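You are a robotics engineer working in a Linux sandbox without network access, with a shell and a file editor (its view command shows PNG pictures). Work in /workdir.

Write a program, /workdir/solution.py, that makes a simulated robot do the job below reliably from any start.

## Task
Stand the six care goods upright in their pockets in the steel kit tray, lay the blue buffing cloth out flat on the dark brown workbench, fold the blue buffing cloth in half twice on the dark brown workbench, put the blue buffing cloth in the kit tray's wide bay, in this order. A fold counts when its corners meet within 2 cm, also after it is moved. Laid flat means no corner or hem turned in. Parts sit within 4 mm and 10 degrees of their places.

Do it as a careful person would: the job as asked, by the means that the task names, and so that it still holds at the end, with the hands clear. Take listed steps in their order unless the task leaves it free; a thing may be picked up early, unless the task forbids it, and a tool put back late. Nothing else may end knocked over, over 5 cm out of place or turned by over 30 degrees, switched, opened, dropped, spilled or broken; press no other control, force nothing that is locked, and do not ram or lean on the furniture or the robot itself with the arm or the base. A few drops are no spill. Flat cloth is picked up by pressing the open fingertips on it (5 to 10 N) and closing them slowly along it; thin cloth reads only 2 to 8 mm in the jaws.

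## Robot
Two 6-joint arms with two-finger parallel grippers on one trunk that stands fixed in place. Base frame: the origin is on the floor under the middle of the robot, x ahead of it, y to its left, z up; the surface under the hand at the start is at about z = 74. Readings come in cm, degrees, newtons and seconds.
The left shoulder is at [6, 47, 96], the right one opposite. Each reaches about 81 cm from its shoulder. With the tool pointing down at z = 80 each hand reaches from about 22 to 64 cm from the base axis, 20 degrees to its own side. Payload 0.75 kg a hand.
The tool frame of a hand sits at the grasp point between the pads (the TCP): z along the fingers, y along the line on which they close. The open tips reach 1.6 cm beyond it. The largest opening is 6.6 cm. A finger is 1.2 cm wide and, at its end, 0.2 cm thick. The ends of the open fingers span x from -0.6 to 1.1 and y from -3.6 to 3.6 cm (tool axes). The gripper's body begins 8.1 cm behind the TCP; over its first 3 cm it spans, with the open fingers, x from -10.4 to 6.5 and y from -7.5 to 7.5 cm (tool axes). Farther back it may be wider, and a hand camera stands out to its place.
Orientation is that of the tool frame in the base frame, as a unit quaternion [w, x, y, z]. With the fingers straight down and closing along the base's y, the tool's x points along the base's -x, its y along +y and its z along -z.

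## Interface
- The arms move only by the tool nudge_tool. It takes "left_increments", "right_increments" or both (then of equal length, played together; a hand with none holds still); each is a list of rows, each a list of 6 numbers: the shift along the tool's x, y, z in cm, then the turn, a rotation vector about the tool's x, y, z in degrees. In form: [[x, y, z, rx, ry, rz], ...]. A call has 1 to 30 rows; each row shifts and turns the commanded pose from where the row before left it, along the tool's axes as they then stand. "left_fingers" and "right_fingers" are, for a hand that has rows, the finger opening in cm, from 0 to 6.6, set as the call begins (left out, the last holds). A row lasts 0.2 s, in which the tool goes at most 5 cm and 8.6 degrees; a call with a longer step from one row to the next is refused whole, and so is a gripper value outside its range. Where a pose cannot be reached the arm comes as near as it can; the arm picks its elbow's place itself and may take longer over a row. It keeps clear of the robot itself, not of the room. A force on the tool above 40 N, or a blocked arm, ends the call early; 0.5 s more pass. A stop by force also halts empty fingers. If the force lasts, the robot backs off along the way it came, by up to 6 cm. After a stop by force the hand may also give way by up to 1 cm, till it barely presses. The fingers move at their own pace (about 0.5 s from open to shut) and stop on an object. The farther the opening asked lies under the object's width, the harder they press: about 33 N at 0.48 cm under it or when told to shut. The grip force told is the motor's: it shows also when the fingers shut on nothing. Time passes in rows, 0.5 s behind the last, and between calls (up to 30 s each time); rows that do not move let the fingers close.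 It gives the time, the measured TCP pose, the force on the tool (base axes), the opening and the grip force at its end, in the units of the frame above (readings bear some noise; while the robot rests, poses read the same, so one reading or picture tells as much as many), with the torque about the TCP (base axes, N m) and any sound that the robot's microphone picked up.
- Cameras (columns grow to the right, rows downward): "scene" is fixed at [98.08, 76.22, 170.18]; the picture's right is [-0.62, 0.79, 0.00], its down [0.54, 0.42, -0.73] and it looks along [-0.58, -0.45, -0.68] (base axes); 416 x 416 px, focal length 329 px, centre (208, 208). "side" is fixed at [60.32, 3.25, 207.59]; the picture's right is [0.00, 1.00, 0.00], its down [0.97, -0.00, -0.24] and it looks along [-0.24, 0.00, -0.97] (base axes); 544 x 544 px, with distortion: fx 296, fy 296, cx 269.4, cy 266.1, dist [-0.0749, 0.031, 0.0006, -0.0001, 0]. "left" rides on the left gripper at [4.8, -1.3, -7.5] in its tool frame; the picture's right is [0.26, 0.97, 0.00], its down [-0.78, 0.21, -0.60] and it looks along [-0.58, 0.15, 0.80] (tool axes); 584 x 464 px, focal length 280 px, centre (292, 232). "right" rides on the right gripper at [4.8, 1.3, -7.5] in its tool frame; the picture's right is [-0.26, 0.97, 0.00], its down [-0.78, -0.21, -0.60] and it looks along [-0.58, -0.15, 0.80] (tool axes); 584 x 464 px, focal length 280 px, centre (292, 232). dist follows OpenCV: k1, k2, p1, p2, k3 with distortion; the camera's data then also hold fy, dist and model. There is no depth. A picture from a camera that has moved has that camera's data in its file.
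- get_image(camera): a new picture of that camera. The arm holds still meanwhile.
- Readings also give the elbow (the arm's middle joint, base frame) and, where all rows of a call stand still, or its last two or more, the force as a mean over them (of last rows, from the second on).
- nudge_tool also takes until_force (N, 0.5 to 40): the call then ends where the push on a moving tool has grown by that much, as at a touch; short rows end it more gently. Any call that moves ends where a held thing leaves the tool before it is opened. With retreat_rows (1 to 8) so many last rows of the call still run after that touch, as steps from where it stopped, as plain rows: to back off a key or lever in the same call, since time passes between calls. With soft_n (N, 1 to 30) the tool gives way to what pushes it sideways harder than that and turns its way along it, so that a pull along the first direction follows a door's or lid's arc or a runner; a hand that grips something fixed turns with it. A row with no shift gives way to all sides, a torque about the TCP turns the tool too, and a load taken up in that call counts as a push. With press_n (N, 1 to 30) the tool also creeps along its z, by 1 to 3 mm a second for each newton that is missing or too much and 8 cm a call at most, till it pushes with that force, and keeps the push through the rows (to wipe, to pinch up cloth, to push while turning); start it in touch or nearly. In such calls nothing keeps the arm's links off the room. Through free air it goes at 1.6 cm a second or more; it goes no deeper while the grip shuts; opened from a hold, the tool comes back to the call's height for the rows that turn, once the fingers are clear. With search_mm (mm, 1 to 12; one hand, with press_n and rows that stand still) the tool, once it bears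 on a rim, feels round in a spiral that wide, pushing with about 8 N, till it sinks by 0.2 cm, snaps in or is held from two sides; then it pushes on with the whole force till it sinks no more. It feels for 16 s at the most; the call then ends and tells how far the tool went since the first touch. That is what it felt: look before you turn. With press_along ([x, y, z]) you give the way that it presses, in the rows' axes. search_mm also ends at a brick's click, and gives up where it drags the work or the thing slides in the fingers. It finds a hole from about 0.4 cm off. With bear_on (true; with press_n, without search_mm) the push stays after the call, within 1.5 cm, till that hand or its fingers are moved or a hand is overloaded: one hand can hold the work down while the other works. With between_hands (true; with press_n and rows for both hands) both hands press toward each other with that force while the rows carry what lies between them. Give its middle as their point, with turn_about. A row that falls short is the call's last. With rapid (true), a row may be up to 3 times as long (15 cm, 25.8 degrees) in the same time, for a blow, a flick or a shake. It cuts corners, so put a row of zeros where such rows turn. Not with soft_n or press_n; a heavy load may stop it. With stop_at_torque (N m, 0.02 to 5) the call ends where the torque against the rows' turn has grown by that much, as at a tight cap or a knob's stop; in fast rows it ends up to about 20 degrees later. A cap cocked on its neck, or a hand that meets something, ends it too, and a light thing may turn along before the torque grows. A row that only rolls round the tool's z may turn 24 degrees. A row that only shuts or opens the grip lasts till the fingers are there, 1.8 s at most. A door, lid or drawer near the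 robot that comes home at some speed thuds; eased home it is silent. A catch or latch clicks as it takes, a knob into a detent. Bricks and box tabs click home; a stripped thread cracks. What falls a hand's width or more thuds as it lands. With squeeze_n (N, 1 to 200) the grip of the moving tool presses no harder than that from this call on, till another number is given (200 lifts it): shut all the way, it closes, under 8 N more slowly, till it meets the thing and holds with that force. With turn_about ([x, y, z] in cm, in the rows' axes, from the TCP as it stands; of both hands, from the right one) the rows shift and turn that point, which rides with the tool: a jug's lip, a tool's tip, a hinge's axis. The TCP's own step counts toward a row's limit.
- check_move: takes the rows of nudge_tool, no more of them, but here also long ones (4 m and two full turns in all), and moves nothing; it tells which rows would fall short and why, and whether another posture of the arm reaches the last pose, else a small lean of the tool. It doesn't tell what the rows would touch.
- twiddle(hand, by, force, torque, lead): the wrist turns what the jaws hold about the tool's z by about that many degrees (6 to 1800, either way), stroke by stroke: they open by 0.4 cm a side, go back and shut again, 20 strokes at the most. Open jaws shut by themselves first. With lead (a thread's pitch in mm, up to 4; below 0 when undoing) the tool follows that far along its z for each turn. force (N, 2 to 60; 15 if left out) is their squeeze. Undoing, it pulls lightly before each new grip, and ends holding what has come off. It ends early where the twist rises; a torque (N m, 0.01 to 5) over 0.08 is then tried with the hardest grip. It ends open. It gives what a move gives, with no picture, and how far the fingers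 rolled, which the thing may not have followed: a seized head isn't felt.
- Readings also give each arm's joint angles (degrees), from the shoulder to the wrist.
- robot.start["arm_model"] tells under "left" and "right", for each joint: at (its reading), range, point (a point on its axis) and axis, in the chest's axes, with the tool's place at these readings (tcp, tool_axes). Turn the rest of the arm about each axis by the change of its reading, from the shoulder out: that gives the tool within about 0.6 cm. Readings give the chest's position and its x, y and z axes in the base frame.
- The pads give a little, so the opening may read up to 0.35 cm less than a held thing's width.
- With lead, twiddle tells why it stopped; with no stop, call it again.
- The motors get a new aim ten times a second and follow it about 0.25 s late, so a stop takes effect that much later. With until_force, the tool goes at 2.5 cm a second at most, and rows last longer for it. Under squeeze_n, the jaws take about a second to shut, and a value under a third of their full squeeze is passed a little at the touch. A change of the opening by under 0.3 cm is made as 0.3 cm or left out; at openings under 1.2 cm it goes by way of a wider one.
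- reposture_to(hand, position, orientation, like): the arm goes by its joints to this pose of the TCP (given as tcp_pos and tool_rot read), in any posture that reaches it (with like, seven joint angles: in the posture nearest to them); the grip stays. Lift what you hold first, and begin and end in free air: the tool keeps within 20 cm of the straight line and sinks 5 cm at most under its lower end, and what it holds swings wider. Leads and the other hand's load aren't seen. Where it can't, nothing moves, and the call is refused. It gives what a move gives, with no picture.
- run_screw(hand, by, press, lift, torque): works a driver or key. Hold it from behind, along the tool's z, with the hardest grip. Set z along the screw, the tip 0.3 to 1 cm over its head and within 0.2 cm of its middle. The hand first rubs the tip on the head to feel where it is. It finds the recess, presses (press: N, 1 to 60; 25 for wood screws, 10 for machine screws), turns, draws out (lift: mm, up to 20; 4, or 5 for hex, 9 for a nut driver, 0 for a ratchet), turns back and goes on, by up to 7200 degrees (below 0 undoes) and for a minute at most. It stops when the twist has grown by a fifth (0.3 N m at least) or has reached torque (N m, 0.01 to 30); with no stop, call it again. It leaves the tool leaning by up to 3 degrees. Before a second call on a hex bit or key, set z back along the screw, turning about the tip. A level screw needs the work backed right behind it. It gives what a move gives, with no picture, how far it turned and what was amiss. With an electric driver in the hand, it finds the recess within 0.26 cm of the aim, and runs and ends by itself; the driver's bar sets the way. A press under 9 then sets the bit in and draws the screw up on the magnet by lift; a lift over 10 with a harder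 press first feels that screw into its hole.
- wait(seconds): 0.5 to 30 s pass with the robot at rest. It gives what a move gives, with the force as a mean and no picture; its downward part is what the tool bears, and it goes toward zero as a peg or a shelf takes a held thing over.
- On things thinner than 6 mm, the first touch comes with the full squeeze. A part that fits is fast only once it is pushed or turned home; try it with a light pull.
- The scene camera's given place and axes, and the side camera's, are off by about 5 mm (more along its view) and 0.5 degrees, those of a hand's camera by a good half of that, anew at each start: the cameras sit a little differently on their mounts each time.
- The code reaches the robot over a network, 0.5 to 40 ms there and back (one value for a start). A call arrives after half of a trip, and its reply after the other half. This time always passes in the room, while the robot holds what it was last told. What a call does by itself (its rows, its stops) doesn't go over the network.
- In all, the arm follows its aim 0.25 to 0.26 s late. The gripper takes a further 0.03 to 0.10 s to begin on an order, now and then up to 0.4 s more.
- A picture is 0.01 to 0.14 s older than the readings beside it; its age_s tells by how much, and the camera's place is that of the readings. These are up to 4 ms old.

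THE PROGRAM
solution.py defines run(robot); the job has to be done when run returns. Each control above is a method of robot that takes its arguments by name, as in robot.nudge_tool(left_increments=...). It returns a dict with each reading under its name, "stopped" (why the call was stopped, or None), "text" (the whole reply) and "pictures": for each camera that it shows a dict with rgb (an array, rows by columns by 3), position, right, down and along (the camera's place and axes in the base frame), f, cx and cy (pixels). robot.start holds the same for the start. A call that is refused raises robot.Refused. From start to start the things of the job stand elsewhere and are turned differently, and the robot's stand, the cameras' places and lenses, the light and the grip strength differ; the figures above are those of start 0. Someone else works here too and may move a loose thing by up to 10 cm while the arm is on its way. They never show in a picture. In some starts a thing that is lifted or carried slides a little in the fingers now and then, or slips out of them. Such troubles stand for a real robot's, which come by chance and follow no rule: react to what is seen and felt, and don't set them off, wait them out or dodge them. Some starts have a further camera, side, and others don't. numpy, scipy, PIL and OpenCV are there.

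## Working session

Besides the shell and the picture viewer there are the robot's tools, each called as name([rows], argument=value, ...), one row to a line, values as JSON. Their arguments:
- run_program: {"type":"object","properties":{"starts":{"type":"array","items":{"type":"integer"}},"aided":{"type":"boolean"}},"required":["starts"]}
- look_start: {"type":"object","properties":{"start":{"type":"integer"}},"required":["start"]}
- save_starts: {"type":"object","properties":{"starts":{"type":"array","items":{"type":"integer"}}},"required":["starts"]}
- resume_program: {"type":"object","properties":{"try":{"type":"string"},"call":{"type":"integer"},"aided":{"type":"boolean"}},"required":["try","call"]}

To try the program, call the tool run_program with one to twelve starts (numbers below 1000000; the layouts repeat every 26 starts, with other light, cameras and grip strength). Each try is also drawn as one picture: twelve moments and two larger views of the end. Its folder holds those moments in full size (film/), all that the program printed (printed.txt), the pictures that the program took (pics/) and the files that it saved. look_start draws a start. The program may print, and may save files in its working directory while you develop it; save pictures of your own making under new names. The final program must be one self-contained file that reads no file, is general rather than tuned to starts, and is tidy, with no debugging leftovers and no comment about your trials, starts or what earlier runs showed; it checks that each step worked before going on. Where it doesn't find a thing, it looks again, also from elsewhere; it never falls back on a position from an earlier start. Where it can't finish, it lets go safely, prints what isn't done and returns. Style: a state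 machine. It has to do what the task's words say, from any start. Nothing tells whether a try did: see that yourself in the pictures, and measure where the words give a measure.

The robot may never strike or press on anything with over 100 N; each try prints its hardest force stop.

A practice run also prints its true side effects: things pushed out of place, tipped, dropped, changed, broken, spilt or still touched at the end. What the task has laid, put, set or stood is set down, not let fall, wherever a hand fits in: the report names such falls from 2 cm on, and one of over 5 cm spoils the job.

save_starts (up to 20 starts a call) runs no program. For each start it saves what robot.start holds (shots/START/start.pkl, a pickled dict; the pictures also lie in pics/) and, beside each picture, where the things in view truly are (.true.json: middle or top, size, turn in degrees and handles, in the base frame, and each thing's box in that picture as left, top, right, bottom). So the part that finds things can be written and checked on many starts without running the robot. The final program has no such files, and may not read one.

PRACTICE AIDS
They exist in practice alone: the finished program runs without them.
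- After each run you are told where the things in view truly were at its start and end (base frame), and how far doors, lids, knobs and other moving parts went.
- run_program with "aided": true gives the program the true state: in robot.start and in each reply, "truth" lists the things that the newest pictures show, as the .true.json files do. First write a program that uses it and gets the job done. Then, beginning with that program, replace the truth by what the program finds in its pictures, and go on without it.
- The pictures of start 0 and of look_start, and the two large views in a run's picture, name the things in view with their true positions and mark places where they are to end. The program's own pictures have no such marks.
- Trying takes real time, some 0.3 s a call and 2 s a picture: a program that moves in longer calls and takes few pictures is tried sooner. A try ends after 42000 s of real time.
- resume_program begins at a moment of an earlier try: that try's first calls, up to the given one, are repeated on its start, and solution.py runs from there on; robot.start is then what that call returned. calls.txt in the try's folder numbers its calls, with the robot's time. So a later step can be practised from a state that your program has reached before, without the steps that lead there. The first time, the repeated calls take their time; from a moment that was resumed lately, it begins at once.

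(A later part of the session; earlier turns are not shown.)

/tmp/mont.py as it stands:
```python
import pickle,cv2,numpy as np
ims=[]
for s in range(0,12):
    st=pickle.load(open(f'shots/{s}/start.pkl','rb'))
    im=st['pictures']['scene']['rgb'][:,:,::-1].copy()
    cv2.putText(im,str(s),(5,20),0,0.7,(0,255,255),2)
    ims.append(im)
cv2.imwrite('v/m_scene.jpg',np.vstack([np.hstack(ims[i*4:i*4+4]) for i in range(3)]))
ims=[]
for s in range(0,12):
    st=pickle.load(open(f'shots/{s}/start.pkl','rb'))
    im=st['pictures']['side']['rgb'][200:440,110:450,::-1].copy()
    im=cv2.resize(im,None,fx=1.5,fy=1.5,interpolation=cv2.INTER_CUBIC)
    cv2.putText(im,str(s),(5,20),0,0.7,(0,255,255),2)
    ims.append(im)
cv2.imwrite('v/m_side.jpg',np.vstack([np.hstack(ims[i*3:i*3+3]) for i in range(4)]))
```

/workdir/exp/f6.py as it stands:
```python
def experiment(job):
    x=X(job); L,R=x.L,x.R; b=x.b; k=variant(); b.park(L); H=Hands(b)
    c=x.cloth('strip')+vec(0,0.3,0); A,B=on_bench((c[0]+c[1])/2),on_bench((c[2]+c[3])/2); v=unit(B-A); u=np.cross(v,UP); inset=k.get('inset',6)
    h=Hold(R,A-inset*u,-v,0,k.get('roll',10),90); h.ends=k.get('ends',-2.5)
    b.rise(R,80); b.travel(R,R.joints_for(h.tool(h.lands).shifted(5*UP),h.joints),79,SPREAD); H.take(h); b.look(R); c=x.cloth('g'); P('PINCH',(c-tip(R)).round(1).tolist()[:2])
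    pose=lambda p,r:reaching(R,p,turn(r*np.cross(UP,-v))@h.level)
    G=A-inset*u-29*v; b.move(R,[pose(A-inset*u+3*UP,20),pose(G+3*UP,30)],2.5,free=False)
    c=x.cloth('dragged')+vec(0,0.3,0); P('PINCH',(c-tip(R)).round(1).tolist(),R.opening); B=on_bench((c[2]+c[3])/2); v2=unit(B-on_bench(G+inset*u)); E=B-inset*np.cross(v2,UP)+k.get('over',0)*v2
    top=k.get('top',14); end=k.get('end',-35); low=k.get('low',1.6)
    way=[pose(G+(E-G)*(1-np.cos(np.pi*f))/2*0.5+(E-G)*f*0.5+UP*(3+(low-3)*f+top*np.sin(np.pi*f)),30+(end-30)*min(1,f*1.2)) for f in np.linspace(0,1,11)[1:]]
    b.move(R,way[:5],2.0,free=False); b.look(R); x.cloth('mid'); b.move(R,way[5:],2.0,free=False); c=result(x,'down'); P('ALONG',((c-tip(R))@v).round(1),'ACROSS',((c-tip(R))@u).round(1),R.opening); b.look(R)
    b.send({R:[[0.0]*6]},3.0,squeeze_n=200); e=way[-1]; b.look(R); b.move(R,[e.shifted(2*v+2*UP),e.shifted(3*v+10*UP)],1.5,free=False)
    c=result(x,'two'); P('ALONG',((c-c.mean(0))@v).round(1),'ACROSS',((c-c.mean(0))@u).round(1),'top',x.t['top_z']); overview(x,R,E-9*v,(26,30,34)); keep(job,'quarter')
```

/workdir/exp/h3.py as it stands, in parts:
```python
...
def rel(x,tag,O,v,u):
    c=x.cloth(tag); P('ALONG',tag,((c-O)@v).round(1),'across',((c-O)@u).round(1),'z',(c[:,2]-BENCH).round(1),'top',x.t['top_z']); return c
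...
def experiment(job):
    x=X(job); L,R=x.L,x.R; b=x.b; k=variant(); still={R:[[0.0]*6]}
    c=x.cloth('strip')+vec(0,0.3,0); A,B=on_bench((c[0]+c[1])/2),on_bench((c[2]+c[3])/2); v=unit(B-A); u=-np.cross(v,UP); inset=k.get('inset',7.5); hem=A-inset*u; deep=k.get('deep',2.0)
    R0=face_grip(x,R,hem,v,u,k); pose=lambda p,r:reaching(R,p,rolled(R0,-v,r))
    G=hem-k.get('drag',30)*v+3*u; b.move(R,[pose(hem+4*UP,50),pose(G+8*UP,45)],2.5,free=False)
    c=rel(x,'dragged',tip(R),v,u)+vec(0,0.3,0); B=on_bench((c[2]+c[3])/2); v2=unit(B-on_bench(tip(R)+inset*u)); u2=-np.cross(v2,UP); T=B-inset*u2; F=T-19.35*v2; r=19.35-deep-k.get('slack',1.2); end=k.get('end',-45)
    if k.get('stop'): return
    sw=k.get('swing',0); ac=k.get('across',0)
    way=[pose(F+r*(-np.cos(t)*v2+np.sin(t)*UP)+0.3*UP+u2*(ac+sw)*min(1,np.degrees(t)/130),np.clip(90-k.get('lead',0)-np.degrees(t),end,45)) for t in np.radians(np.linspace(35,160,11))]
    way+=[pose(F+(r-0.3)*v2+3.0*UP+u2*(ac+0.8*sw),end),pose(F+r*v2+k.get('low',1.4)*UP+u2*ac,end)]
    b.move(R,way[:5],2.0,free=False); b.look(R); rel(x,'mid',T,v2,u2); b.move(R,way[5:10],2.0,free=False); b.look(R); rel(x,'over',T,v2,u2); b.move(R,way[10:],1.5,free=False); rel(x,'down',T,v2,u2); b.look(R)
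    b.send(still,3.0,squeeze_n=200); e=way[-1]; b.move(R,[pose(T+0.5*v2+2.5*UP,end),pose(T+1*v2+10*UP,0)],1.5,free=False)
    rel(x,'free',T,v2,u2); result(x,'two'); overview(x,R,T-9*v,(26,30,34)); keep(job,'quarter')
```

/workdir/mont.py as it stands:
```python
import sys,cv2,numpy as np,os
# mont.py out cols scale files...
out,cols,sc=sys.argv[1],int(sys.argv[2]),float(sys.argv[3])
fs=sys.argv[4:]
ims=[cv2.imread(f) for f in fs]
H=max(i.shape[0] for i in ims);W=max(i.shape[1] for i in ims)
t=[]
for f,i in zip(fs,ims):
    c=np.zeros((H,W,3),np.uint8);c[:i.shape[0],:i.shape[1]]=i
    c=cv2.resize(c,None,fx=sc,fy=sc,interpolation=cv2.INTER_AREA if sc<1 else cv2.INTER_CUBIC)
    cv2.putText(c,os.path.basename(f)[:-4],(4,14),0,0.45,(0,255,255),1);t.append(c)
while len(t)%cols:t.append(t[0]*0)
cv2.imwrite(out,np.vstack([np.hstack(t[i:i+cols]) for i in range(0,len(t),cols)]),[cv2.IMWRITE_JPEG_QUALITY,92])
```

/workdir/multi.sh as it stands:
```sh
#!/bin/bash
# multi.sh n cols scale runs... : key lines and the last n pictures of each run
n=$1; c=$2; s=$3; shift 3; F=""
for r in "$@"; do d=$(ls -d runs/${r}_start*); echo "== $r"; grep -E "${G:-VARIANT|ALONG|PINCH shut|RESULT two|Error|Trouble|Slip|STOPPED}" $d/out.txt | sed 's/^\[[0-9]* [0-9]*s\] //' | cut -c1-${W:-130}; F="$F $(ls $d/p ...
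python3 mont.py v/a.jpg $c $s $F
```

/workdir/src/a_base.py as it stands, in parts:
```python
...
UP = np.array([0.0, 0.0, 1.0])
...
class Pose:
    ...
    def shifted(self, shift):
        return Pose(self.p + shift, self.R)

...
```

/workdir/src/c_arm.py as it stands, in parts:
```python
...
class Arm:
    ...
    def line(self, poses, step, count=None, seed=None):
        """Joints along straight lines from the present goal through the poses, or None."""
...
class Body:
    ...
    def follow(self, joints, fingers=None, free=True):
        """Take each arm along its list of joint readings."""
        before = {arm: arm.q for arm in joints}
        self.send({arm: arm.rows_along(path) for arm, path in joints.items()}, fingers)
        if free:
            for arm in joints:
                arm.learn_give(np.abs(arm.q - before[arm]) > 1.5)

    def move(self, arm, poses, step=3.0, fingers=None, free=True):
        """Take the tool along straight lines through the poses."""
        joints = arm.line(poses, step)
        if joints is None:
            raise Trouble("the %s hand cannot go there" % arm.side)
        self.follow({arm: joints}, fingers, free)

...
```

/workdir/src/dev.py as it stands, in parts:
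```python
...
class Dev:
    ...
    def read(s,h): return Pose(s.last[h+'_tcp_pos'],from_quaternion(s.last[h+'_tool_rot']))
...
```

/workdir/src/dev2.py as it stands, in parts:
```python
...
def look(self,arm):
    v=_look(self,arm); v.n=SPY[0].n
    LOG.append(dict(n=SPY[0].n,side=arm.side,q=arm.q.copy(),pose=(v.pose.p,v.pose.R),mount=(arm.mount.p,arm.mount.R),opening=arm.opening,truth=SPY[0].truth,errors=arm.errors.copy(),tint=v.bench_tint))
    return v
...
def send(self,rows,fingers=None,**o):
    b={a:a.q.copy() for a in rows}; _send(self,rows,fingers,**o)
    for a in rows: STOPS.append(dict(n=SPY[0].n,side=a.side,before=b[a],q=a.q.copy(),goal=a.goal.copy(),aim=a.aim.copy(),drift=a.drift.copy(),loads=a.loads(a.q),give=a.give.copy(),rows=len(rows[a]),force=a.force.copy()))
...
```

resume_program(try="089_start1", call=347, aided=true)

```text
start 1: the program ran to its end; ended at 506 s after 40 calls; force stops 0; side effects: none; picture: runs/098_start1/film.png
truly, at the start (base frame, cm): steel kit tray middle [37.1, 32.0, 75.4], turned -91.0 degrees; polish bottle middle [59.5, 35.2, 78.4], turned -171.0 degrees; wax jar middle [62.9, 8.6, 76.0], turned -174.0 degrees; buffing bar middle [72.6, 32.4, 77.1], turned -46.0 degrees; buffing bar middle [60.2, 19.6, 77.1], turned 83.0 degrees; scouring block middle [75.7, 38.5, 76.3], turned 22.0 degrees; hand brush middle [60.2, 27.6, 76.5], turned -128.0 degrees; blue buffing cloth middle [47.2, -7.3, 76.7], its own corners [[48.4, -13.6, 74.2], [57.3, -13.3, 74.1], [50.3, -12.5, 79.3], [38.9, 1.7, 74.1]], 17% lying open; dark brown workbench top [60.0, -30.5, 74.0], turned -90.0 degrees; kit tray's wide bay top [37.0, 28.5, 74.4], turned -91.0 degrees
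truly, at the end (base frame, cm): steel kit tray middle [37.2, 31.9, 75.4], turned -92.0 degrees; polish bottle middle [28.0, 41.8, 78.8], turned -169.0 degrees; wax jar middle [33.4, 41.6, 76.4], turned -125.0 degrees; buffing bar middle [38.8, 43.3, 77.5], turned -92.0 degrees; buffing bar middle [38.7, 39.5, 77.5], turned 89.0 degrees; scouring block middle [42.9, 41.4, 76.7], turned 88.0 degrees; hand brush middle [47.3, 41.2, 76.9], turned -92.0 degrees; blue buffing cloth middle [42.9, -27.3, 74.7], its own corners [[38.6, -17.8, 74.6], [38.4, -18.0, 74.5], [36.2, -18.1, 74.2], [36.8, -18.0, 74.1]], 25% lying open; dark brown workbench top [60.0, -30.5, 74.0], turned -90.0 degrees; kit tray's wide bay top [37.1, 28.4, 74.4], turned -92.0 degrees; washer middle [70.8, -34.7, 76.0], turned -90.0 degrees; sleeve nut middle [72.8, -32.5, 76.3], turned 36.0 degrees; washer middle [73.0, -36.3, 76.8], turned -90.0 degrees; wide washer middle [72.2, -39.5, 76.6], turned -88.0 degrees; washer middle [71.2, -42.3, 76.0], turned -90.0 degrees; sleeve nut middle [74.6, -31.7, 76.4], turned -83.0 degrees
```

resume_program(try="089_start1", call=347, aided=true)

```text
start 1: the program ran to its end; ended at 505 s after 40 calls; force stops 0; side effects: none; picture: runs/099_start1/film.png
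truly, at the start (base frame, cm): steel kit tray middle [37.1, 32.0, 75.4], turned -91.0 degrees; polish bottle middle [59.5, 35.2, 78.4], turned -171.0 degrees; wax jar middle [62.9, 8.6, 76.0], turned -174.0 degrees; buffing bar middle [72.6, 32.4, 77.1], turned -46.0 degrees; buffing bar middle [60.2, 19.6, 77.1], turned 83.0 degrees; scouring block middle [75.7, 38.5, 76.3], turned 22.0 degrees; hand brush middle [60.2, 27.6, 76.5], turned -128.0 degrees; blue buffing cloth middle [47.2, -7.3, 76.7], its own corners [[48.4, -13.6, 74.2], [57.3, -13.3, 74.1], [50.3, -12.5, 79.3], [38.9, 1.7, 74.1]], 17% lying open; dark brown workbench top [60.0, -30.5, 74.0], turned -90.0 degrees; kit tray's wide bay top [37.0, 28.5, 74.4], turned -91.0 degrees
truly, at the end (base frame, cm): steel kit tray middle [37.2, 31.9, 75.4], turned -92.0 degrees; polish bottle middle [28.0, 41.8, 78.8], turned -169.0 degrees; wax jar middle [33.4, 41.6, 76.4], turned -125.0 degrees; buffing bar middle [38.8, 43.3, 77.5], turned -92.0 degrees; buffing bar middle [38.7, 39.5, 77.5], turned 89.0 degrees; scouring block middle [42.9, 41.4, 76.7], turned 88.0 degrees; hand brush middle [47.3, 41.2, 76.9], turned -92.0 degrees; blue buffing cloth middle [45.4, -26.8, 74.6], its own corners [[38.7, -19.6, 74.9], [40.4, -15.7, 75.9], [39.5, -17.2, 74.2], [40.1, -17.3, 74.1]], 26% lying open; dark brown workbench top [60.0, -30.5, 74.0], turned -90.0 degrees; kit tray's wide bay top [37.1, 28.4, 74.4], turned -92.0 degrees; washer middle [70.8, -34.7, 76.0], turned -90.0 degrees; sleeve nut middle [72.8, -32.5, 76.3], turned 36.0 degrees; washer middle [73.0, -36.3, 76.8], turned -90.0 degrees; wide washer middle [72.2, -39.5, 76.6], turned -88.0 degrees; washer middle [71.2, -42.3, 76.0], turned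 -90.0 degrees; sleeve nut middle [74.6, -31.7, 76.4], turned -83.0 degrees
```

resume_program(try="089_start1", call=347, aided=true)

```text
start 1: the program ran to its end; ended at 500 s after 35 calls; force stops 0; side effects: none; picture: runs/100_start1/film.png
truly, at the start (base frame, cm): steel kit tray middle [37.1, 32.0, 75.4], turned -91.0 degrees; polish bottle middle [59.5, 35.2, 78.4], turned -171.0 degrees; wax jar middle [62.9, 8.6, 76.0], turned -174.0 degrees; buffing bar middle [72.6, 32.4, 77.1], turned -46.0 degrees; buffing bar middle [60.2, 19.6, 77.1], turned 83.0 degrees; scouring block middle [75.7, 38.5, 76.3], turned 22.0 degrees; hand brush middle [60.2, 27.6, 76.5], turned -128.0 degrees; blue buffing cloth middle [47.2, -7.3, 76.7], its own corners [[48.4, -13.6, 74.2], [57.3, -13.3, 74.1], [50.3, -12.5, 79.3], [38.9, 1.7, 74.1]], 17% lying open; dark brown workbench top [60.0, -30.5, 74.0], turned -90.0 degrees; kit tray's wide bay top [37.0, 28.5, 74.4], turned -91.0 degrees
truly, at the end (base frame, cm): steel kit tray middle [37.2, 31.9, 75.4], turned -92.0 degrees; polish bottle middle [28.0, 41.8, 78.8], turned -169.0 degrees; wax jar middle [33.4, 41.6, 76.4], turned -125.0 degrees; buffing bar middle [38.8, 43.3, 77.5], turned -92.0 degrees; buffing bar middle [38.7, 39.5, 77.5], turned 89.0 degrees; scouring block middle [42.9, 41.4, 76.7], turned 88.0 degrees; hand brush middle [47.3, 41.2, 76.9], turned -92.0 degrees; blue buffing cloth middle [44.2, -26.7, 74.6], its own corners [[39.6, -19.5, 74.3], [44.4, -17.8, 74.4], [37.3, -16.8, 74.4], [37.9, -16.8, 74.1]], 26% lying open; dark brown workbench top [60.0, -30.5, 74.0], turned -90.0 degrees; kit tray's wide bay top [37.1, 28.4, 74.4], turned -92.0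 degrees; washer middle [70.8, -34.7, 76.0], turned -90.0 degrees; sleeve nut middle [72.8, -32.5, 76.3], turned 36.0 degrees; washer middle [73.0, -36.3, 76.8], turned -90.0 degrees; wide washer middle [72.2, -39.5, 76.6], turned -88.0 degrees; washer middle [71.2, -42.3, 76.0], turned -90.0 degrees; sleeve nut middle [74.6, -31.7, 76.4], turned -83.0 degrees
```

```bash
cd /workdir && G='VARIANT|ALONG (arch|shut|over|down|free)|RESULT two|Error|Trouble:|Slip|STOPPED' ./multi.sh 6 6 0.42 097 098 099 100
```

```text
== 097
VARIANT inset=7.5,swing=2
ALONG arch [-0.4 -0.4 38.9 38.9] across [6.4 6.9 8.1 7.5] z [0.2 0.1 0.8 0.1] top 75.6
ALONG shut 0.25 [-0.4 -0.3 38.9 38.9] across [6.9 7.9 8.1 7.5] z [0.7 0.1 0.8 0.1] top 76.6
ALONG over [-2.4 -1.5 -0.4 -0.2] across [4.2 3.3 7.8 7.2] z [5.  3.5 0.8 0.1] top 85.5
ALONG down [-1.6 -1.6 -0.2 -0.1] across [4.5 1.4 7.6 7. ] z [0.4 0.4 0.5 0.1] top 77.7
ALONG free [-0.9 -0.9  0.7  0.6] across [4.2 1.1 7.4 6.7] z [0.4 0.4 0.4 0.1] top 76.7
RESULT two [0.7 3.  3.1 3.5 5.9 6.5]
== 098
VARIANT inset=7.5,swing=2,os=(3.3,3.6),lead=25
ALONG arch [-0.6 -0.5 38.6 38.7] across [6.  6.8 8.3 7.6] z [0.2 0.1 0.8 0.1] top 75.9
ALONG shut 0.24 [-0.6 -0.5 38.6 38.7] across [6.4 7.4 8.3 7.6] z [0.6 0.1 0.8 0.1] top 76.4
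ALONG over [-2.  -1.2 -0.4 -0.2] across [5.1 6.1 7.8 7.2] z [6.1 4.9 0.8 0.1] top 85.2
ALONG down [-1.1 -0.3 -0.4 -0.2] across [4.4 5.5 7.8 7.2] z [0.6 0.7 0.4 0.1] top 78.2
ALONG free [0.7 0.5 0.3 0.5] across [5.2 5.4 7.6 7. ] z [0.6 0.5 0.2 0.1] top 77.8
RESULT two [0.3 0.6 1.6 1.9 2.2 2.5]
== 099
VARIANT inset=7.5,swing=0,across=1.0,os=(3.3,3.6)
ALONG arch [-0.6 -0.5 38.6 38.7] across [6.3 6.9 8.3 7.6] z [0.2 0.1 0.8 0.1] top 75.7
ALONG shut 0.25 [-0.7 -0.8 38.5 38.6] across [6.5 7.2 8.2 7.6] z [0.8 0.7 0.9 0.1] top 76.3
ALONG over [-2.7 -0.7 -0.4 -0.2] across [5.  3.9 7.8 7.2] z [6.  5.6 0.8 0.1] top 86.4
ALONG down [-2.6  1.3 -0.2 -0.3] across [5.9 6.4 7.5 7. ] z [0.6 1.9 0.1 0.1] top 79.4
ALONG free [-1.3  2.8  1.2  1.2] across [7.6 6.3 7.  6.4] z [0.9 1.9 0.2 0.1] top 76.7
RESULT two [0.6 2.4 2.4 2.6 2.8 4.4]
== 100
VARIANT inset=8.0,swing=2,lead=25,os=(2.8,)
ALONG arch [-0.6 -0.4 38.7 38.8] across [6.4 7.1 8.7 8.1] z [0.2 0.1 0.8 0.1] top 76.1
ALONG shut 0.21 [-0.6 -0.7 38.7 38.8] across [6.4 7.9 8.7 8.1] z [0.3 0.1 0.8 0.1] top 76.6
ALONG over [-3.4 -1.3 -0.3 -0.3] across [4.2 4.4 8.3 7.7] z [3.7 3.7 0.8 0.1] top 84.9
ALONG down [-3.  -1.  -0.3 -0.3] across [5.8 1.1 8.3 7.7] z [0.4 0.8 0.5 0.1] top 78.4
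ALONG free [-1.4  0.6  1.2  1.2] across [5.5 0.8 8.  7.4] z [0.3 0.4 0.4 0.1] top 76.9
RESULT two [0.7 3.2 3.5 5.1 6.6 7.2]
```

View /workdir/v/a.jpg

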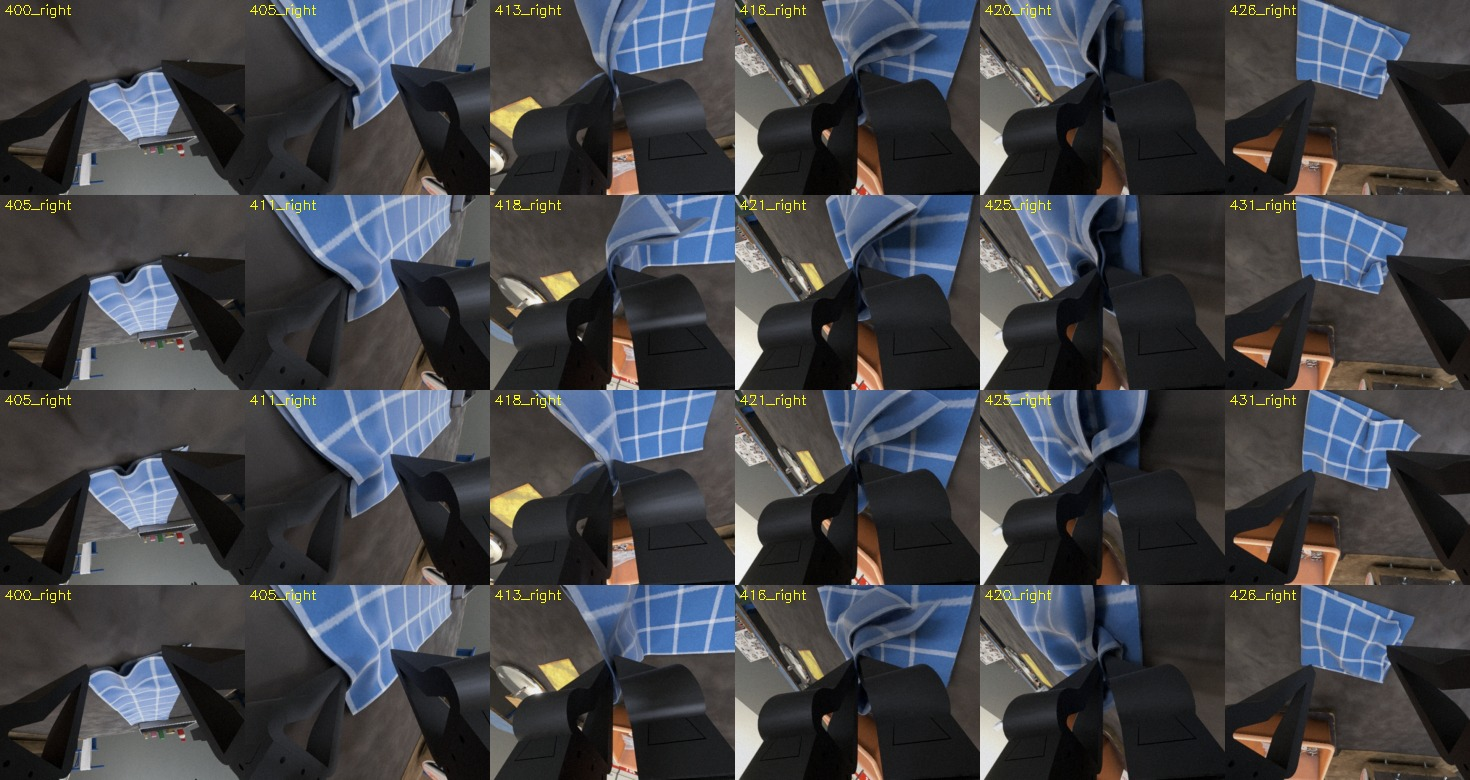

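```bash
cd /workdir
python3 - <<'E'
s=open('exp/h3.py').read()
s=s.replace("b.send(still,3.0,squeeze_n=200); e=way[-1];","b.follow({R:R.line([way[-1].shifted(0.5*UP)],1,2)},2.0,free=False);")
s=s.replace("k.get('low',1.4)","k.get('low',1.8)").replace("k.get('slack',1.2)","k.get('slack',1.4)").replace("k.get('drag',30)","k.get('drag',26)")
s=s.replace("b.move(R,way[5:10],2.0,free=False); b.look(R); rel(x,'over',T,v2,u2); b.move(R,way[10:],1.5,free=False);","b.move(R,way[5:],2.0,free=False);")
open('exp/h3.py','w').write(s)
E
cat > variants.txt <<'E'
inset=7.5,end=-20
inset=7.5,end=0
inset=7.0,end=-30,lead=-25
inset=7.0,end=-10,lead=-25
E
./mk.sh src/[a-h]_*.py src/dev2.py exp/cx.py exp/d3.py exp/d6.py exp/d8.py exp/h3.py
```

```text
(no output)
```

resume_program(try="089_start1", call=347, aided=true)

```text
start 1: the program ran to its end; ended at 499 s after 32 calls; force stops 0; side effects: none; picture: runs/101_start1/film.png
truly, at the start (base frame, cm): steel kit tray middle [37.1, 32.0, 75.4], turned -91.0 degrees; polish bottle middle [59.5, 35.2, 78.4], turned -171.0 degrees; wax jar middle [62.9, 8.6, 76.0], turned -174.0 degrees; buffing bar middle [72.6, 32.4, 77.1], turned -46.0 degrees; buffing bar middle [60.2, 19.6, 77.1], turned 83.0 degrees; scouring block middle [75.7, 38.5, 76.3], turned 22.0 degrees; hand brush middle [60.2, 27.6, 76.5], turned -128.0 degrees; blue buffing cloth middle [47.2, -7.3, 76.7], its own corners [[48.4, -13.6, 74.2], [57.3, -13.3, 74.1], [50.3, -12.5, 79.3], [38.9, 1.7, 74.1]], 17% lying open; dark brown workbench top [60.0, -30.5, 74.0], turned -90.0 degrees; kit tray's wide bay top [37.0, 28.5, 74.4], turned -91.0 degrees
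truly, at the end (base frame, cm): steel kit tray middle [37.2, 31.9, 75.4], turned -92.0 degrees; polish bottle middle [28.0, 41.8, 78.8], turned -169.0 degrees; wax jar middle [33.4, 41.6, 76.4], turned -125.0 degrees; buffing bar middle [38.8, 43.3, 77.5], turned -92.0 degrees; buffing bar middle [38.7, 39.5, 77.5], turned 89.0 degrees; scouring block middle [42.9, 41.4, 76.7], turned 88.0 degrees; hand brush middle [47.3, 41.2, 76.9], turned -92.0 degrees; blue buffing cloth middle [43.8, -24.3, 74.6], its own corners [[39.0, -15.2, 77.0], [38.5, -18.1, 77.3], [36.8, -14.9, 74.5], [37.4, -14.9, 74.1]], 26% lying open; dark brown workbench top [60.0, -30.5, 74.0], turned -90.0 degrees; kit tray's wide bay top [37.1, 28.4, 74.4], turned -92.0 degrees; washer middle [70.8, -34.7, 76.0], turned -90.0 degrees; sleeve nut middle [72.8, -32.5, 76.3], turned 36.0 degrees; washer middle [73.0, -36.3, 76.8], turned -90.0 degrees; sleeve nut middle [74.6, -31.7, 76.4], turned -83.0 degrees; wide washer middle [72.2, -39.5, 76.6], turned -88.0 degrees; washer middle [71.2, -42.3, 76.0], turned -90.0 degrees
```

resume_program(try="089_start1", call=347, aided=true)

```text
start 1: the program ran to its end; ended at 499 s after 32 calls; force stops 0; side effects: none; picture: runs/102_start1/film.png
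truly, at the start (base frame, cm): steel kit tray middle [37.1, 32.0, 75.4], turned -91.0 degrees; polish bottle middle [59.5, 35.2, 78.4], turned -171.0 degrees; wax jar middle [62.9, 8.6, 76.0], turned -174.0 degrees; buffing bar middle [72.6, 32.4, 77.1], turned -46.0 degrees; buffing bar middle [60.2, 19.6, 77.1], turned 83.0 degrees; scouring block middle [75.7, 38.5, 76.3], turned 22.0 degrees; hand brush middle [60.2, 27.6, 76.5], turned -128.0 degrees; blue buffing cloth middle [47.2, -7.3, 76.7], its own corners [[48.4, -13.6, 74.2], [57.3, -13.3, 74.1], [50.3, -12.5, 79.3], [38.9, 1.7, 74.1]], 17% lying open; dark brown workbench top [60.0, -30.5, 74.0], turned -90.0 degrees; kit tray's wide bay top [37.0, 28.5, 74.4], turned -91.0 degrees
truly, at the end (base frame, cm): steel kit tray middle [37.2, 31.9, 75.4], turned -92.0 degrees; polish bottle middle [28.0, 41.8, 78.8], turned -169.0 degrees; wax jar middle [33.4, 41.6, 76.4], turned -125.0 degrees; buffing bar middle [38.8, 43.3, 77.5], turned -92.0 degrees; buffing bar middle [38.7, 39.5, 77.5], turned 89.0 degrees; scouring block middle [42.9, 41.4, 76.7], turned 88.0 degrees; hand brush middle [47.3, 41.2, 76.9], turned -92.0 degrees; blue buffing cloth middle [43.8, -22.4, 74.4], its own corners [[38.4, -11.3, 74.4], [37.4, -11.1, 74.5], [36.6, -14.5, 74.2], [37.2, -14.4, 74.1]], 28% lying open; dark brown workbench top [60.0, -30.5, 74.0], turned -90.0 degrees; kit tray's wide bay top [37.1, 28.4, 74.4], turned -92.0 degrees; washer middle [70.8, -34.7, 76.0], turned -90.0 degrees; sleeve nut middle [72.8, -32.5, 76.3], turned 36.0 degrees; washer middle [73.0, -36.3, 76.8], turned -90.0 degrees; sleeve nut middle [74.6, -31.7, 76.4], turned -83.0 degrees; wide washer middle [72.2, -39.5, 76.6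], turned -88.0 degrees; washer middle [71.2, -42.3, 76.0], turned -90.0 degrees
```

resume_program(try="089_start1", call=347, aided=true)

```text
start 1: the program ran to its end; ended at 499 s after 32 calls; force stops 0; side effects: none; picture: runs/103_start1/film.png
truly, at the start (base frame, cm): steel kit tray middle [37.1, 32.0, 75.4], turned -91.0 degrees; polish bottle middle [59.5, 35.2, 78.4], turned -171.0 degrees; wax jar middle [62.9, 8.6, 76.0], turned -174.0 degrees; buffing bar middle [72.6, 32.4, 77.1], turned -46.0 degrees; buffing bar middle [60.2, 19.6, 77.1], turned 83.0 degrees; scouring block middle [75.7, 38.5, 76.3], turned 22.0 degrees; hand brush middle [60.2, 27.6, 76.5], turned -128.0 degrees; blue buffing cloth middle [47.2, -7.3, 76.7], its own corners [[48.4, -13.6, 74.2], [57.3, -13.3, 74.1], [50.3, -12.5, 79.3], [38.9, 1.7, 74.1]], 17% lying open; dark brown workbench top [60.0, -30.5, 74.0], turned -90.0 degrees; kit tray's wide bay top [37.0, 28.5, 74.4], turned -91.0 degrees
truly, at the end (base frame, cm): steel kit tray middle [37.2, 31.9, 75.4], turned -92.0 degrees; polish bottle middle [28.0, 41.8, 78.8], turned -169.0 degrees; wax jar middle [33.4, 41.6, 76.4], turned -125.0 degrees; buffing bar middle [38.8, 43.3, 77.5], turned -92.0 degrees; buffing bar middle [38.7, 39.5, 77.5], turned 89.0 degrees; scouring block middle [42.9, 41.4, 76.7], turned 88.0 degrees; hand brush middle [47.3, 41.2, 76.9], turned -92.0 degrees; blue buffing cloth middle [42.0, -24.0, 74.4], its own corners [[35.9, -14.6, 74.9], [35.1, -14.1, 74.9], [35.0, -14.8, 74.1], [35.6, -14.7, 74.1]], 27% lying open; dark brown workbench top [60.0, -30.5, 74.0], turned -90.0 degrees; kit tray's wide bay top [37.1, 28.4, 74.4], turned -92.0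 degrees; washer middle [70.8, -34.7, 76.0], turned -90.0 degrees; sleeve nut middle [72.8, -32.5, 76.3], turned 36.0 degrees; washer middle [73.0, -36.3, 76.8], turned -90.0 degrees; sleeve nut middle [74.6, -31.7, 76.4], turned -83.0 degrees; wide washer middle [72.2, -39.5, 76.6], turned -88.0 degrees; washer middle [71.2, -42.3, 76.0], turned -90.0 degrees
```

resume_program(try="089_start1", call=347, aided=true)

```text
start 1: the program ran to its end; ended at 500 s after 32 calls; force stops 0; side effects: none; picture: runs/104_start1/film.png
truly, at the start (base frame, cm): steel kit tray middle [37.1, 32.0, 75.4], turned -91.0 degrees; polish bottle middle [59.5, 35.2, 78.4], turned -171.0 degrees; wax jar middle [62.9, 8.6, 76.0], turned -174.0 degrees; buffing bar middle [72.6, 32.4, 77.1], turned -46.0 degrees; buffing bar middle [60.2, 19.6, 77.1], turned 83.0 degrees; scouring block middle [75.7, 38.5, 76.3], turned 22.0 degrees; hand brush middle [60.2, 27.6, 76.5], turned -128.0 degrees; blue buffing cloth middle [47.2, -7.3, 76.7], its own corners [[48.4, -13.6, 74.2], [57.3, -13.3, 74.1], [50.3, -12.5, 79.3], [38.9, 1.7, 74.1]], 17% lying open; dark brown workbench top [60.0, -30.5, 74.0], turned -90.0 degrees; kit tray's wide bay top [37.0, 28.5, 74.4], turned -91.0 degrees
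truly, at the end (base frame, cm): steel kit tray middle [37.2, 31.9, 75.4], turned -92.0 degrees; polish bottle middle [28.0, 41.8, 78.8], turned -169.0 degrees; wax jar middle [33.4, 41.6, 76.4], turned -125.0 degrees; buffing bar middle [38.8, 43.3, 77.5], turned -92.0 degrees; buffing bar middle [38.7, 39.5, 77.5], turned 89.0 degrees; scouring block middle [42.9, 41.4, 76.7], turned 88.0 degrees; hand brush middle [47.3, 41.2, 76.9], turned -92.0 degrees; blue buffing cloth middle [42.2, -23.7, 74.4], its own corners [[36.6, -13.7, 74.8], [35.4, -13.5, 75.1], [35.1, -14.8, 74.1], [35.6, -14.7, 74.1]], 27% lying open; dark brown workbench top [60.0, -30.5, 74.0], turned -90.0 degrees; kit tray's wide bay top [37.1, 28.4, 74.4], turned -92.0 degrees; washer middle [70.8, -34.7, 76.0], turned -90.0 degrees; sleeve nut middle [72.8, -32.5, 76.3], turned 36.0 degrees; washer middle [73.0, -36.3, 76.8], turned -90.0 degrees; sleeve nut middle [74.6, -31.7, 76.4], turned -83.0 degrees; wide washer middle [72.2, -39.5, 76.6], turned -88.0 degrees; washer middle [71.2, -42.3, 76.0], turned -90.0 degrees
```

```bash
cd /workdir && G='VARIANT|ALONG (shut|mid|down|free)|RESULT two|Error|Trouble:|Slip|STOPPED' ./multi.sh 3 3 0.6 101 102 103 104
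```

```text
== 101
VARIANT inset=7.5,end=-20
ALONG shut 0.27 [-0.6 -0.4 38.9 38.9] across [6.5 7.8 8.1 7.5] z [1.  0.1 0.8 0.1] top 76.5
ALONG mid [-25.2 -25.5  -0.4  -0.2] across [4.1 4.1 7.8 7.1] z [17.7 13.8  0.8  0.1] top 92.3
ALONG down [-1.7 -4.  -0.3 -0.2] across [5.8 6.2 7.8 7.2] z [2.9 3.1 0.4 0.1] top 79.1
ALONG free [-0.5 -3.4 -0.3 -0.2] across [5.6 6.  7.8 7.2] z [3.  3.3 0.5 0.1] top 77.7
RESULT two [0.7 3.  3.3 3.3 4.6 4.7]
== 102
VARIANT inset=7.5,end=0
ALONG shut 0.27 [-0.5 -0.4 38.9 39. ] across [6.7 7.9 8.1 7.5] z [0.4 0.1 0.8 0.1] top 76.7
ALONG mid [-26.1 -25.9  -0.4  -0.2] across [2.9 3.2 7.8 7.1] z [16.  14.1  0.8  0.1] top 92.6
ALONG down [-8.1 -5.4 -0.2 -0.1] across [4.  7.1 7.9 7.3] z [3.6 2.5 0.1 0.1] top 78.4
ALONG free [ 3.   3.2 -0.3 -0.1] across [6.4 7.4 8.  7.4] z [0.4 0.5 0.2 0.1] top 76.3
RESULT two [0.6 1.  3.3 3.3 3.5 3.7]
== 103
VARIANT inset=7.0,end=-30,lead=-25
ALONG shut 0.22 [-0.4 -0.4 38.9 39. ] across [5.9 7.  7.6 7. ] z [1.3 0.6 0.8 0.1] top 76.5
ALONG mid [-25.6 -25.7  -0.4  -0.2] across [2.3 2.4 7.3 6.7] z [15.7 14.2  0.8  0.1] top 92.1
ALONG down [-1.  -0.8 -0.4 -0.2] across [5.4 6.7 7.3 6.7] z [3.9 3.4 0.2 0.1] top 78.1
ALONG free [-0.1  0.3 -0.4 -0.2] across [6.4 7.2 7.3 6.7] z [0.9 0.9 0.1 0.1] top 76.0
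RESULT two [0.6 0.9 0.9 1.1 1.1 1.2]
== 104
VARIANT inset=7.0,end=-10,lead=-25
ALONG shut 0.25 [-0.3 -0.3 38.9 38.9] across [5.8 7.  7.6 7. ] z [1.7 0.9 0.8 0.1] top 76.5
ALONG mid [-25.4 -25.8  -0.4  -0.2] across [3.2 3.2 7.3 6.6] z [16.3 14.4  0.8  0.1] top 92.0
ALONG down [-1.4 -2.  -0.4 -0.2] across [4.9 6.5 7.2 6.6] z [4.5 4.6 0.8 0.2] top 78.8
ALONG free [ 0.8  1.  -0.4 -0.2] across [5.8 7.  7.2 6.7] z [0.8 1.1 0.1 0.1] top 75.9
RESULT two [0.5 1.3 1.6 1.6 1.7 2. ]
```

View /workdir/v/a.jpg

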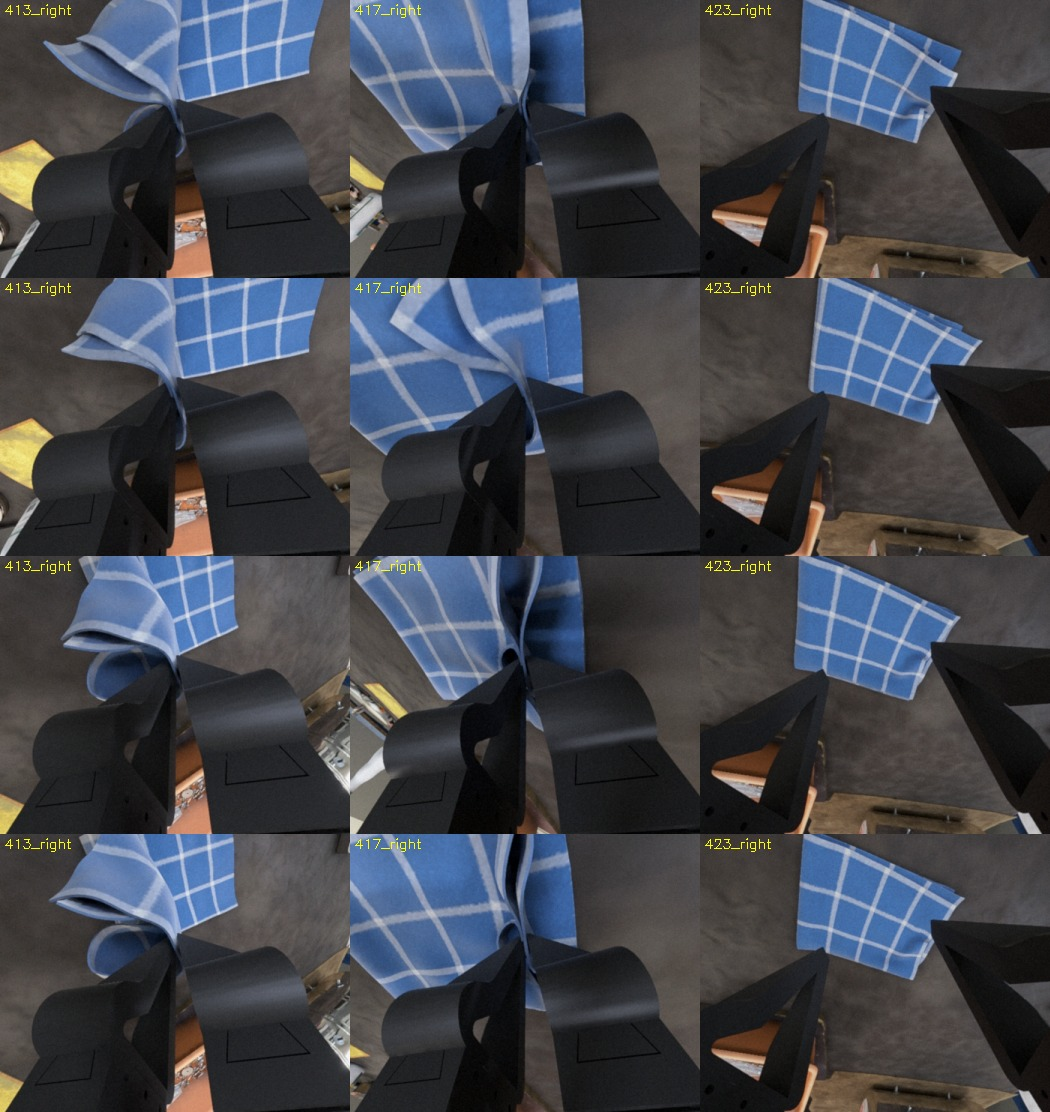

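```bash
cd /workdir
cat > variants.txt <<'E'
inset=7.0,end=-30,lead=-25
inset=7.0,end=-30,lead=-45
inset=7.0,end=-35,lead=-35,low=1.3
inset=6.5,end=-30,lead=-35
E
cat exp/h3.py | tail -22; ./mk.sh src/[a-h]_*.py src/dev2.py exp/cx.py exp/d3.py exp/d6.py exp/d8.py exp/h3.py; ls runs | tail -3
```

```text
        if i: b.send(still,6.6)
        b.follow({a:list(np.linspace(a.goal,h.pressing(),5)[1:])},free=False); b.send(still,o1,squeeze_n=200); rel(x,'stroke',hem,v,u)
        b.move(a,[h.tool().shifted(1.0*UP)],1.0,o1+0.5,free=False)
    b.move(a,[tips_at(hem-3*v+3*UP,pointing_down(heading(v),25))],2.0,6.6,free=False); b.look(a); rel(x,'arch',hem,v,u)
    R0=pointing_down(heading(v)-90); R1=rolled(R0,d,k.get('roll',50)); o=k.get('o',4.0); deep=k.get('deep',2.0); up=k.get('up',0.9)
    b.move(a,[tips_at(hem-3*v+5*UP,R0),lower_tip(hem-2*v+1.5*UP,R1,o),lower_tip(hem-1.5*v+0.5*UP,R1,o)],2.5,o); b.settle([a],0.2); z0=k.get('z0',-0.1)
    b.move(a,[lower_tip(hem-1*v+z0*UP,R1,o),lower_tip(hem+0.8*v+z0*UP,R1,o),lower_tip(hem+deep*v+up*UP,R1,o)],0.6,free=False); b.look(a); rel(x,'in',hem,v,u)
    b.follow({a:a.line([lower_tip(hem+deep*v+(up+0.3)*UP,R1,0)],1,3)},0.0,free=False); rel(x,'shut %.2f'%a.opening,hem,v,u)
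    return R0
def experiment(job):
    x=X(job); L,R=x.L,x.R; b=x.b; k=variant(); still={R:[[0.0]*6]}
    c=x.cloth('strip')+vec(0,0.3,0); A,B=on_bench((c[0]+c[1])/2),on_bench((c[2]+c[3])/2); v=unit(B-A); u=-np.cross(v,UP); inset=k.get('inset',7.5); hem=A-inset*u; deep=k.get('deep',2.0)
    R0=face_grip(x,R,hem,v,u,k); pose=lambda p,r:reaching(R,p,rolled(R0,-v,r))
    G=hem-k.get('drag',26)*v+3*u; b.move(R,[pose(hem+4*UP,50),pose(G+8*UP,45)],2.5,free=False)
    c=rel(x,'dragged',tip(R),v,u)+vec(0,0.3,0); B=on_bench((c[2]+c[3])/2); v2=unit(B-on_bench(tip(R)+inset*u)); u2=-np.cross(v2,UP); T=B-inset*u2; F=T-19.35*v2; r=19.35-deep-k.get('slack',1.4); end=k.get('end',-45)
    if k.get('stop'): return
    sw=k.get('swing',0); ac=k.get('across',0)
    way=[pose(F+r*(-np.cos(t)*v2+np.sin(t)*UP)+0.3*UP+u2*(ac+sw)*min(1,np.degrees(t)/130),np.clip(90-k.get('lead',0)-np.degrees(t),end,45)) for t in np.radians(np.linspace(35,160,11))]
    way+=[pose(F+(r-0.3)*v2+3.0*UP+u2*(ac+0.8*sw),end),pose(F+r*v2+k.get('low',1.8)*UP+u2*ac,end)]
    b.move(R,way[:5],2.0,free=False); b.look(R); rel(x,'mid',T,v2,u2); b.move(R,way[5:],2.0,free=False); rel(x,'down',T,v2,u2); b.look(R)
    b.follow({R:R.line([way[-1].shifted(0.5*UP)],1,2)},2.0,free=False); b.move(R,[pose(T+0.5*v2+2.5*UP,end),pose(T+1*v2+10*UP,0)],1.5,free=False)
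    rel(x,'free',T,v2,u2); result(x,'two'); overview(x,R,T-9*v,(26,30,34)); keep(job,'quarter')
102_start1
103_start1
104_start1
```

resume_program(try="089_start1", call=347, aided=true)

```text
start 1: the program ran to its end; ended at 499 s after 32 calls; force stops 0; side effects: none; picture: runs/105_start1/film.png
truly, at the start (base frame, cm): steel kit tray middle [37.1, 32.0, 75.4], turned -91.0 degrees; polish bottle middle [59.5, 35.2, 78.4], turned -171.0 degrees; wax jar middle [62.9, 8.6, 76.0], turned -174.0 degrees; buffing bar middle [72.6, 32.4, 77.1], turned -46.0 degrees; buffing bar middle [60.2, 19.6, 77.1], turned 83.0 degrees; scouring block middle [75.7, 38.5, 76.3], turned 22.0 degrees; hand brush middle [60.2, 27.6, 76.5], turned -128.0 degrees; blue buffing cloth middle [47.2, -7.3, 76.7], its own corners [[48.4, -13.6, 74.2], [57.3, -13.3, 74.1], [50.3, -12.5, 79.3], [38.9, 1.7, 74.1]], 17% lying open; dark brown workbench top [60.0, -30.5, 74.0], turned -90.0 degrees; kit tray's wide bay top [37.0, 28.5, 74.4], turned -91.0 degrees
truly, at the end (base frame, cm): steel kit tray middle [37.2, 31.9, 75.4], turned -92.0 degrees; polish bottle middle [28.0, 41.8, 78.8], turned -169.0 degrees; wax jar middle [33.4, 41.6, 76.4], turned -125.0 degrees; buffing bar middle [38.8, 43.3, 77.5], turned -92.0 degrees; buffing bar middle [38.7, 39.5, 77.5], turned 89.0 degrees; scouring block middle [42.9, 41.4, 76.7], turned 88.0 degrees; hand brush middle [47.3, 41.2, 76.9], turned -92.0 degrees; blue buffing cloth middle [42.3, -23.9, 74.4], its own corners [[37.0, -14.5, 74.8], [35.8, -13.8, 75.4], [35.3, -14.6, 74.1], [35.9, -14.5, 74.1]], 26% lying open; dark brown workbench top [60.0, -30.5, 74.0], turned -90.0 degrees; kit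 tray's wide bay top [37.1, 28.4, 74.4], turned -92.0 degrees; washer middle [70.8, -34.7, 76.0], turned -90.0 degrees; sleeve nut middle [72.8, -32.5, 76.3], turned 36.0 degrees; washer middle [73.0, -36.3, 76.8], turned -90.0 degrees; sleeve nut middle [74.6, -31.7, 76.4], turned -83.0 degrees; wide washer middle [72.2, -39.5, 76.6], turned -88.0 degrees; washer middle [71.2, -42.3, 76.0], turned -90.0 degrees
```

resume_program(try="089_start1", call=347, aided=true)

```text
start 1: the program ran to its end; ended at 499 s after 32 calls; force stops 0; side effects: none; picture: runs/106_start1/film.png
truly, at the start (base frame, cm): steel kit tray middle [37.1, 32.0, 75.4], turned -91.0 degrees; polish bottle middle [59.5, 35.2, 78.4], turned -171.0 degrees; wax jar middle [62.9, 8.6, 76.0], turned -174.0 degrees; buffing bar middle [72.6, 32.4, 77.1], turned -46.0 degrees; buffing bar middle [60.2, 19.6, 77.1], turned 83.0 degrees; scouring block middle [75.7, 38.5, 76.3], turned 22.0 degrees; hand brush middle [60.2, 27.6, 76.5], turned -128.0 degrees; blue buffing cloth middle [47.2, -7.3, 76.7], its own corners [[48.4, -13.6, 74.2], [57.3, -13.3, 74.1], [50.3, -12.5, 79.3], [38.9, 1.7, 74.1]], 17% lying open; dark brown workbench top [60.0, -30.5, 74.0], turned -90.0 degrees; kit tray's wide bay top [37.0, 28.5, 74.4], turned -91.0 degrees
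truly, at the end (base frame, cm): steel kit tray middle [37.2, 31.9, 75.4], turned -92.0 degrees; polish bottle middle [28.0, 41.8, 78.8], turned -169.0 degrees; wax jar middle [33.4, 41.6, 76.4], turned -125.0 degrees; buffing bar middle [38.8, 43.3, 77.5], turned -92.0 degrees; buffing bar middle [38.7, 39.5, 77.5], turned 89.0 degrees; scouring block middle [42.9, 41.4, 76.7], turned 88.0 degrees; hand brush middle [47.3, 41.2, 76.9], turned -92.0 degrees; blue buffing cloth middle [42.1, -24.1, 74.5], its own corners [[37.1, -14.6, 75.0], [36.0, -13.8, 75.7], [35.4, -14.6, 74.1], [36.0, -14.5, 74.1]], 26% lying open; dark brown workbench top [60.0, -30.5, 74.0], turned -90.0 degrees; kit tray's wide bay top [37.1, 28.4, 74.4], turned -92.0 degrees; washer middle [70.8, -34.7, 76.0], turned -90.0 degrees; sleeve nut middle [72.8, -32.5, 76.3], turned 36.0 degrees; washer middle [73.0, -36.3, 76.8], turned -90.0 degrees; sleeve nut middle [74.6, -31.7, 76.4], turned -83.0 degrees; wide washer middle [72.2, -39.5, 76.6], turned -88.0 degrees; washer middle [71.2, -42.3, 76.0], turned -90.0 degrees
```

resume_program(try="089_start1", call=347, aided=true)

```text
start 1: the program ran to its end; ended at 500 s after 32 calls; force stops 0; side effects: none; picture: runs/107_start1/film.png
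truly, at the start (base frame, cm): steel kit tray middle [37.1, 32.0, 75.4], turned -91.0 degrees; polish bottle middle [59.5, 35.2, 78.4], turned -171.0 degrees; wax jar middle [62.9, 8.6, 76.0], turned -174.0 degrees; buffing bar middle [72.6, 32.4, 77.1], turned -46.0 degrees; buffing bar middle [60.2, 19.6, 77.1], turned 83.0 degrees; scouring block middle [75.7, 38.5, 76.3], turned 22.0 degrees; hand brush middle [60.2, 27.6, 76.5], turned -128.0 degrees; blue buffing cloth middle [47.2, -7.3, 76.7], its own corners [[48.4, -13.6, 74.2], [57.3, -13.3, 74.1], [50.3, -12.5, 79.3], [38.9, 1.7, 74.1]], 17% lying open; dark brown workbench top [60.0, -30.5, 74.0], turned -90.0 degrees; kit tray's wide bay top [37.0, 28.5, 74.4], turned -91.0 degrees
truly, at the end (base frame, cm): steel kit tray middle [37.2, 31.9, 75.4], turned -92.0 degrees; polish bottle middle [28.0, 41.8, 78.8], turned -169.0 degrees; wax jar middle [33.4, 41.6, 76.4], turned -125.0 degrees; buffing bar middle [38.8, 43.3, 77.5], turned -92.0 degrees; buffing bar middle [38.7, 39.5, 77.5], turned 89.0 degrees; scouring block middle [42.9, 41.4, 76.7], turned 88.0 degrees; hand brush middle [47.3, 41.2, 76.9], turned -92.0 degrees; blue buffing cloth middle [41.8, -24.1, 74.4], its own corners [[36.1, -14.7, 74.9], [35.1, -14.3, 75.4], [34.7, -15.0, 74.1], [35.3, -14.9, 74.1]], 26% lying open; dark brown workbench top [60.0, -30.5, 74.0], turned -90.0 degrees; kit tray's wide bay top [37.1, 28.4, 74.4], turned -92.0 degrees; washer middle [70.8, -34.7, 76.0], turned -90.0 degrees; sleeve nut middle [72.8, -32.5, 76.3], turned 36.0 degrees; washer middle [73.0, -36.3, 76.8], turned -90.0 degrees; sleeve nut middle [74.6, -31.7, 76.4], turned -83.0 degrees; wide washer middle [72.2, -39.5, 76.6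], turned -88.0 degrees; washer middle [71.2, -42.3, 76.0], turned -90.0 degrees
```

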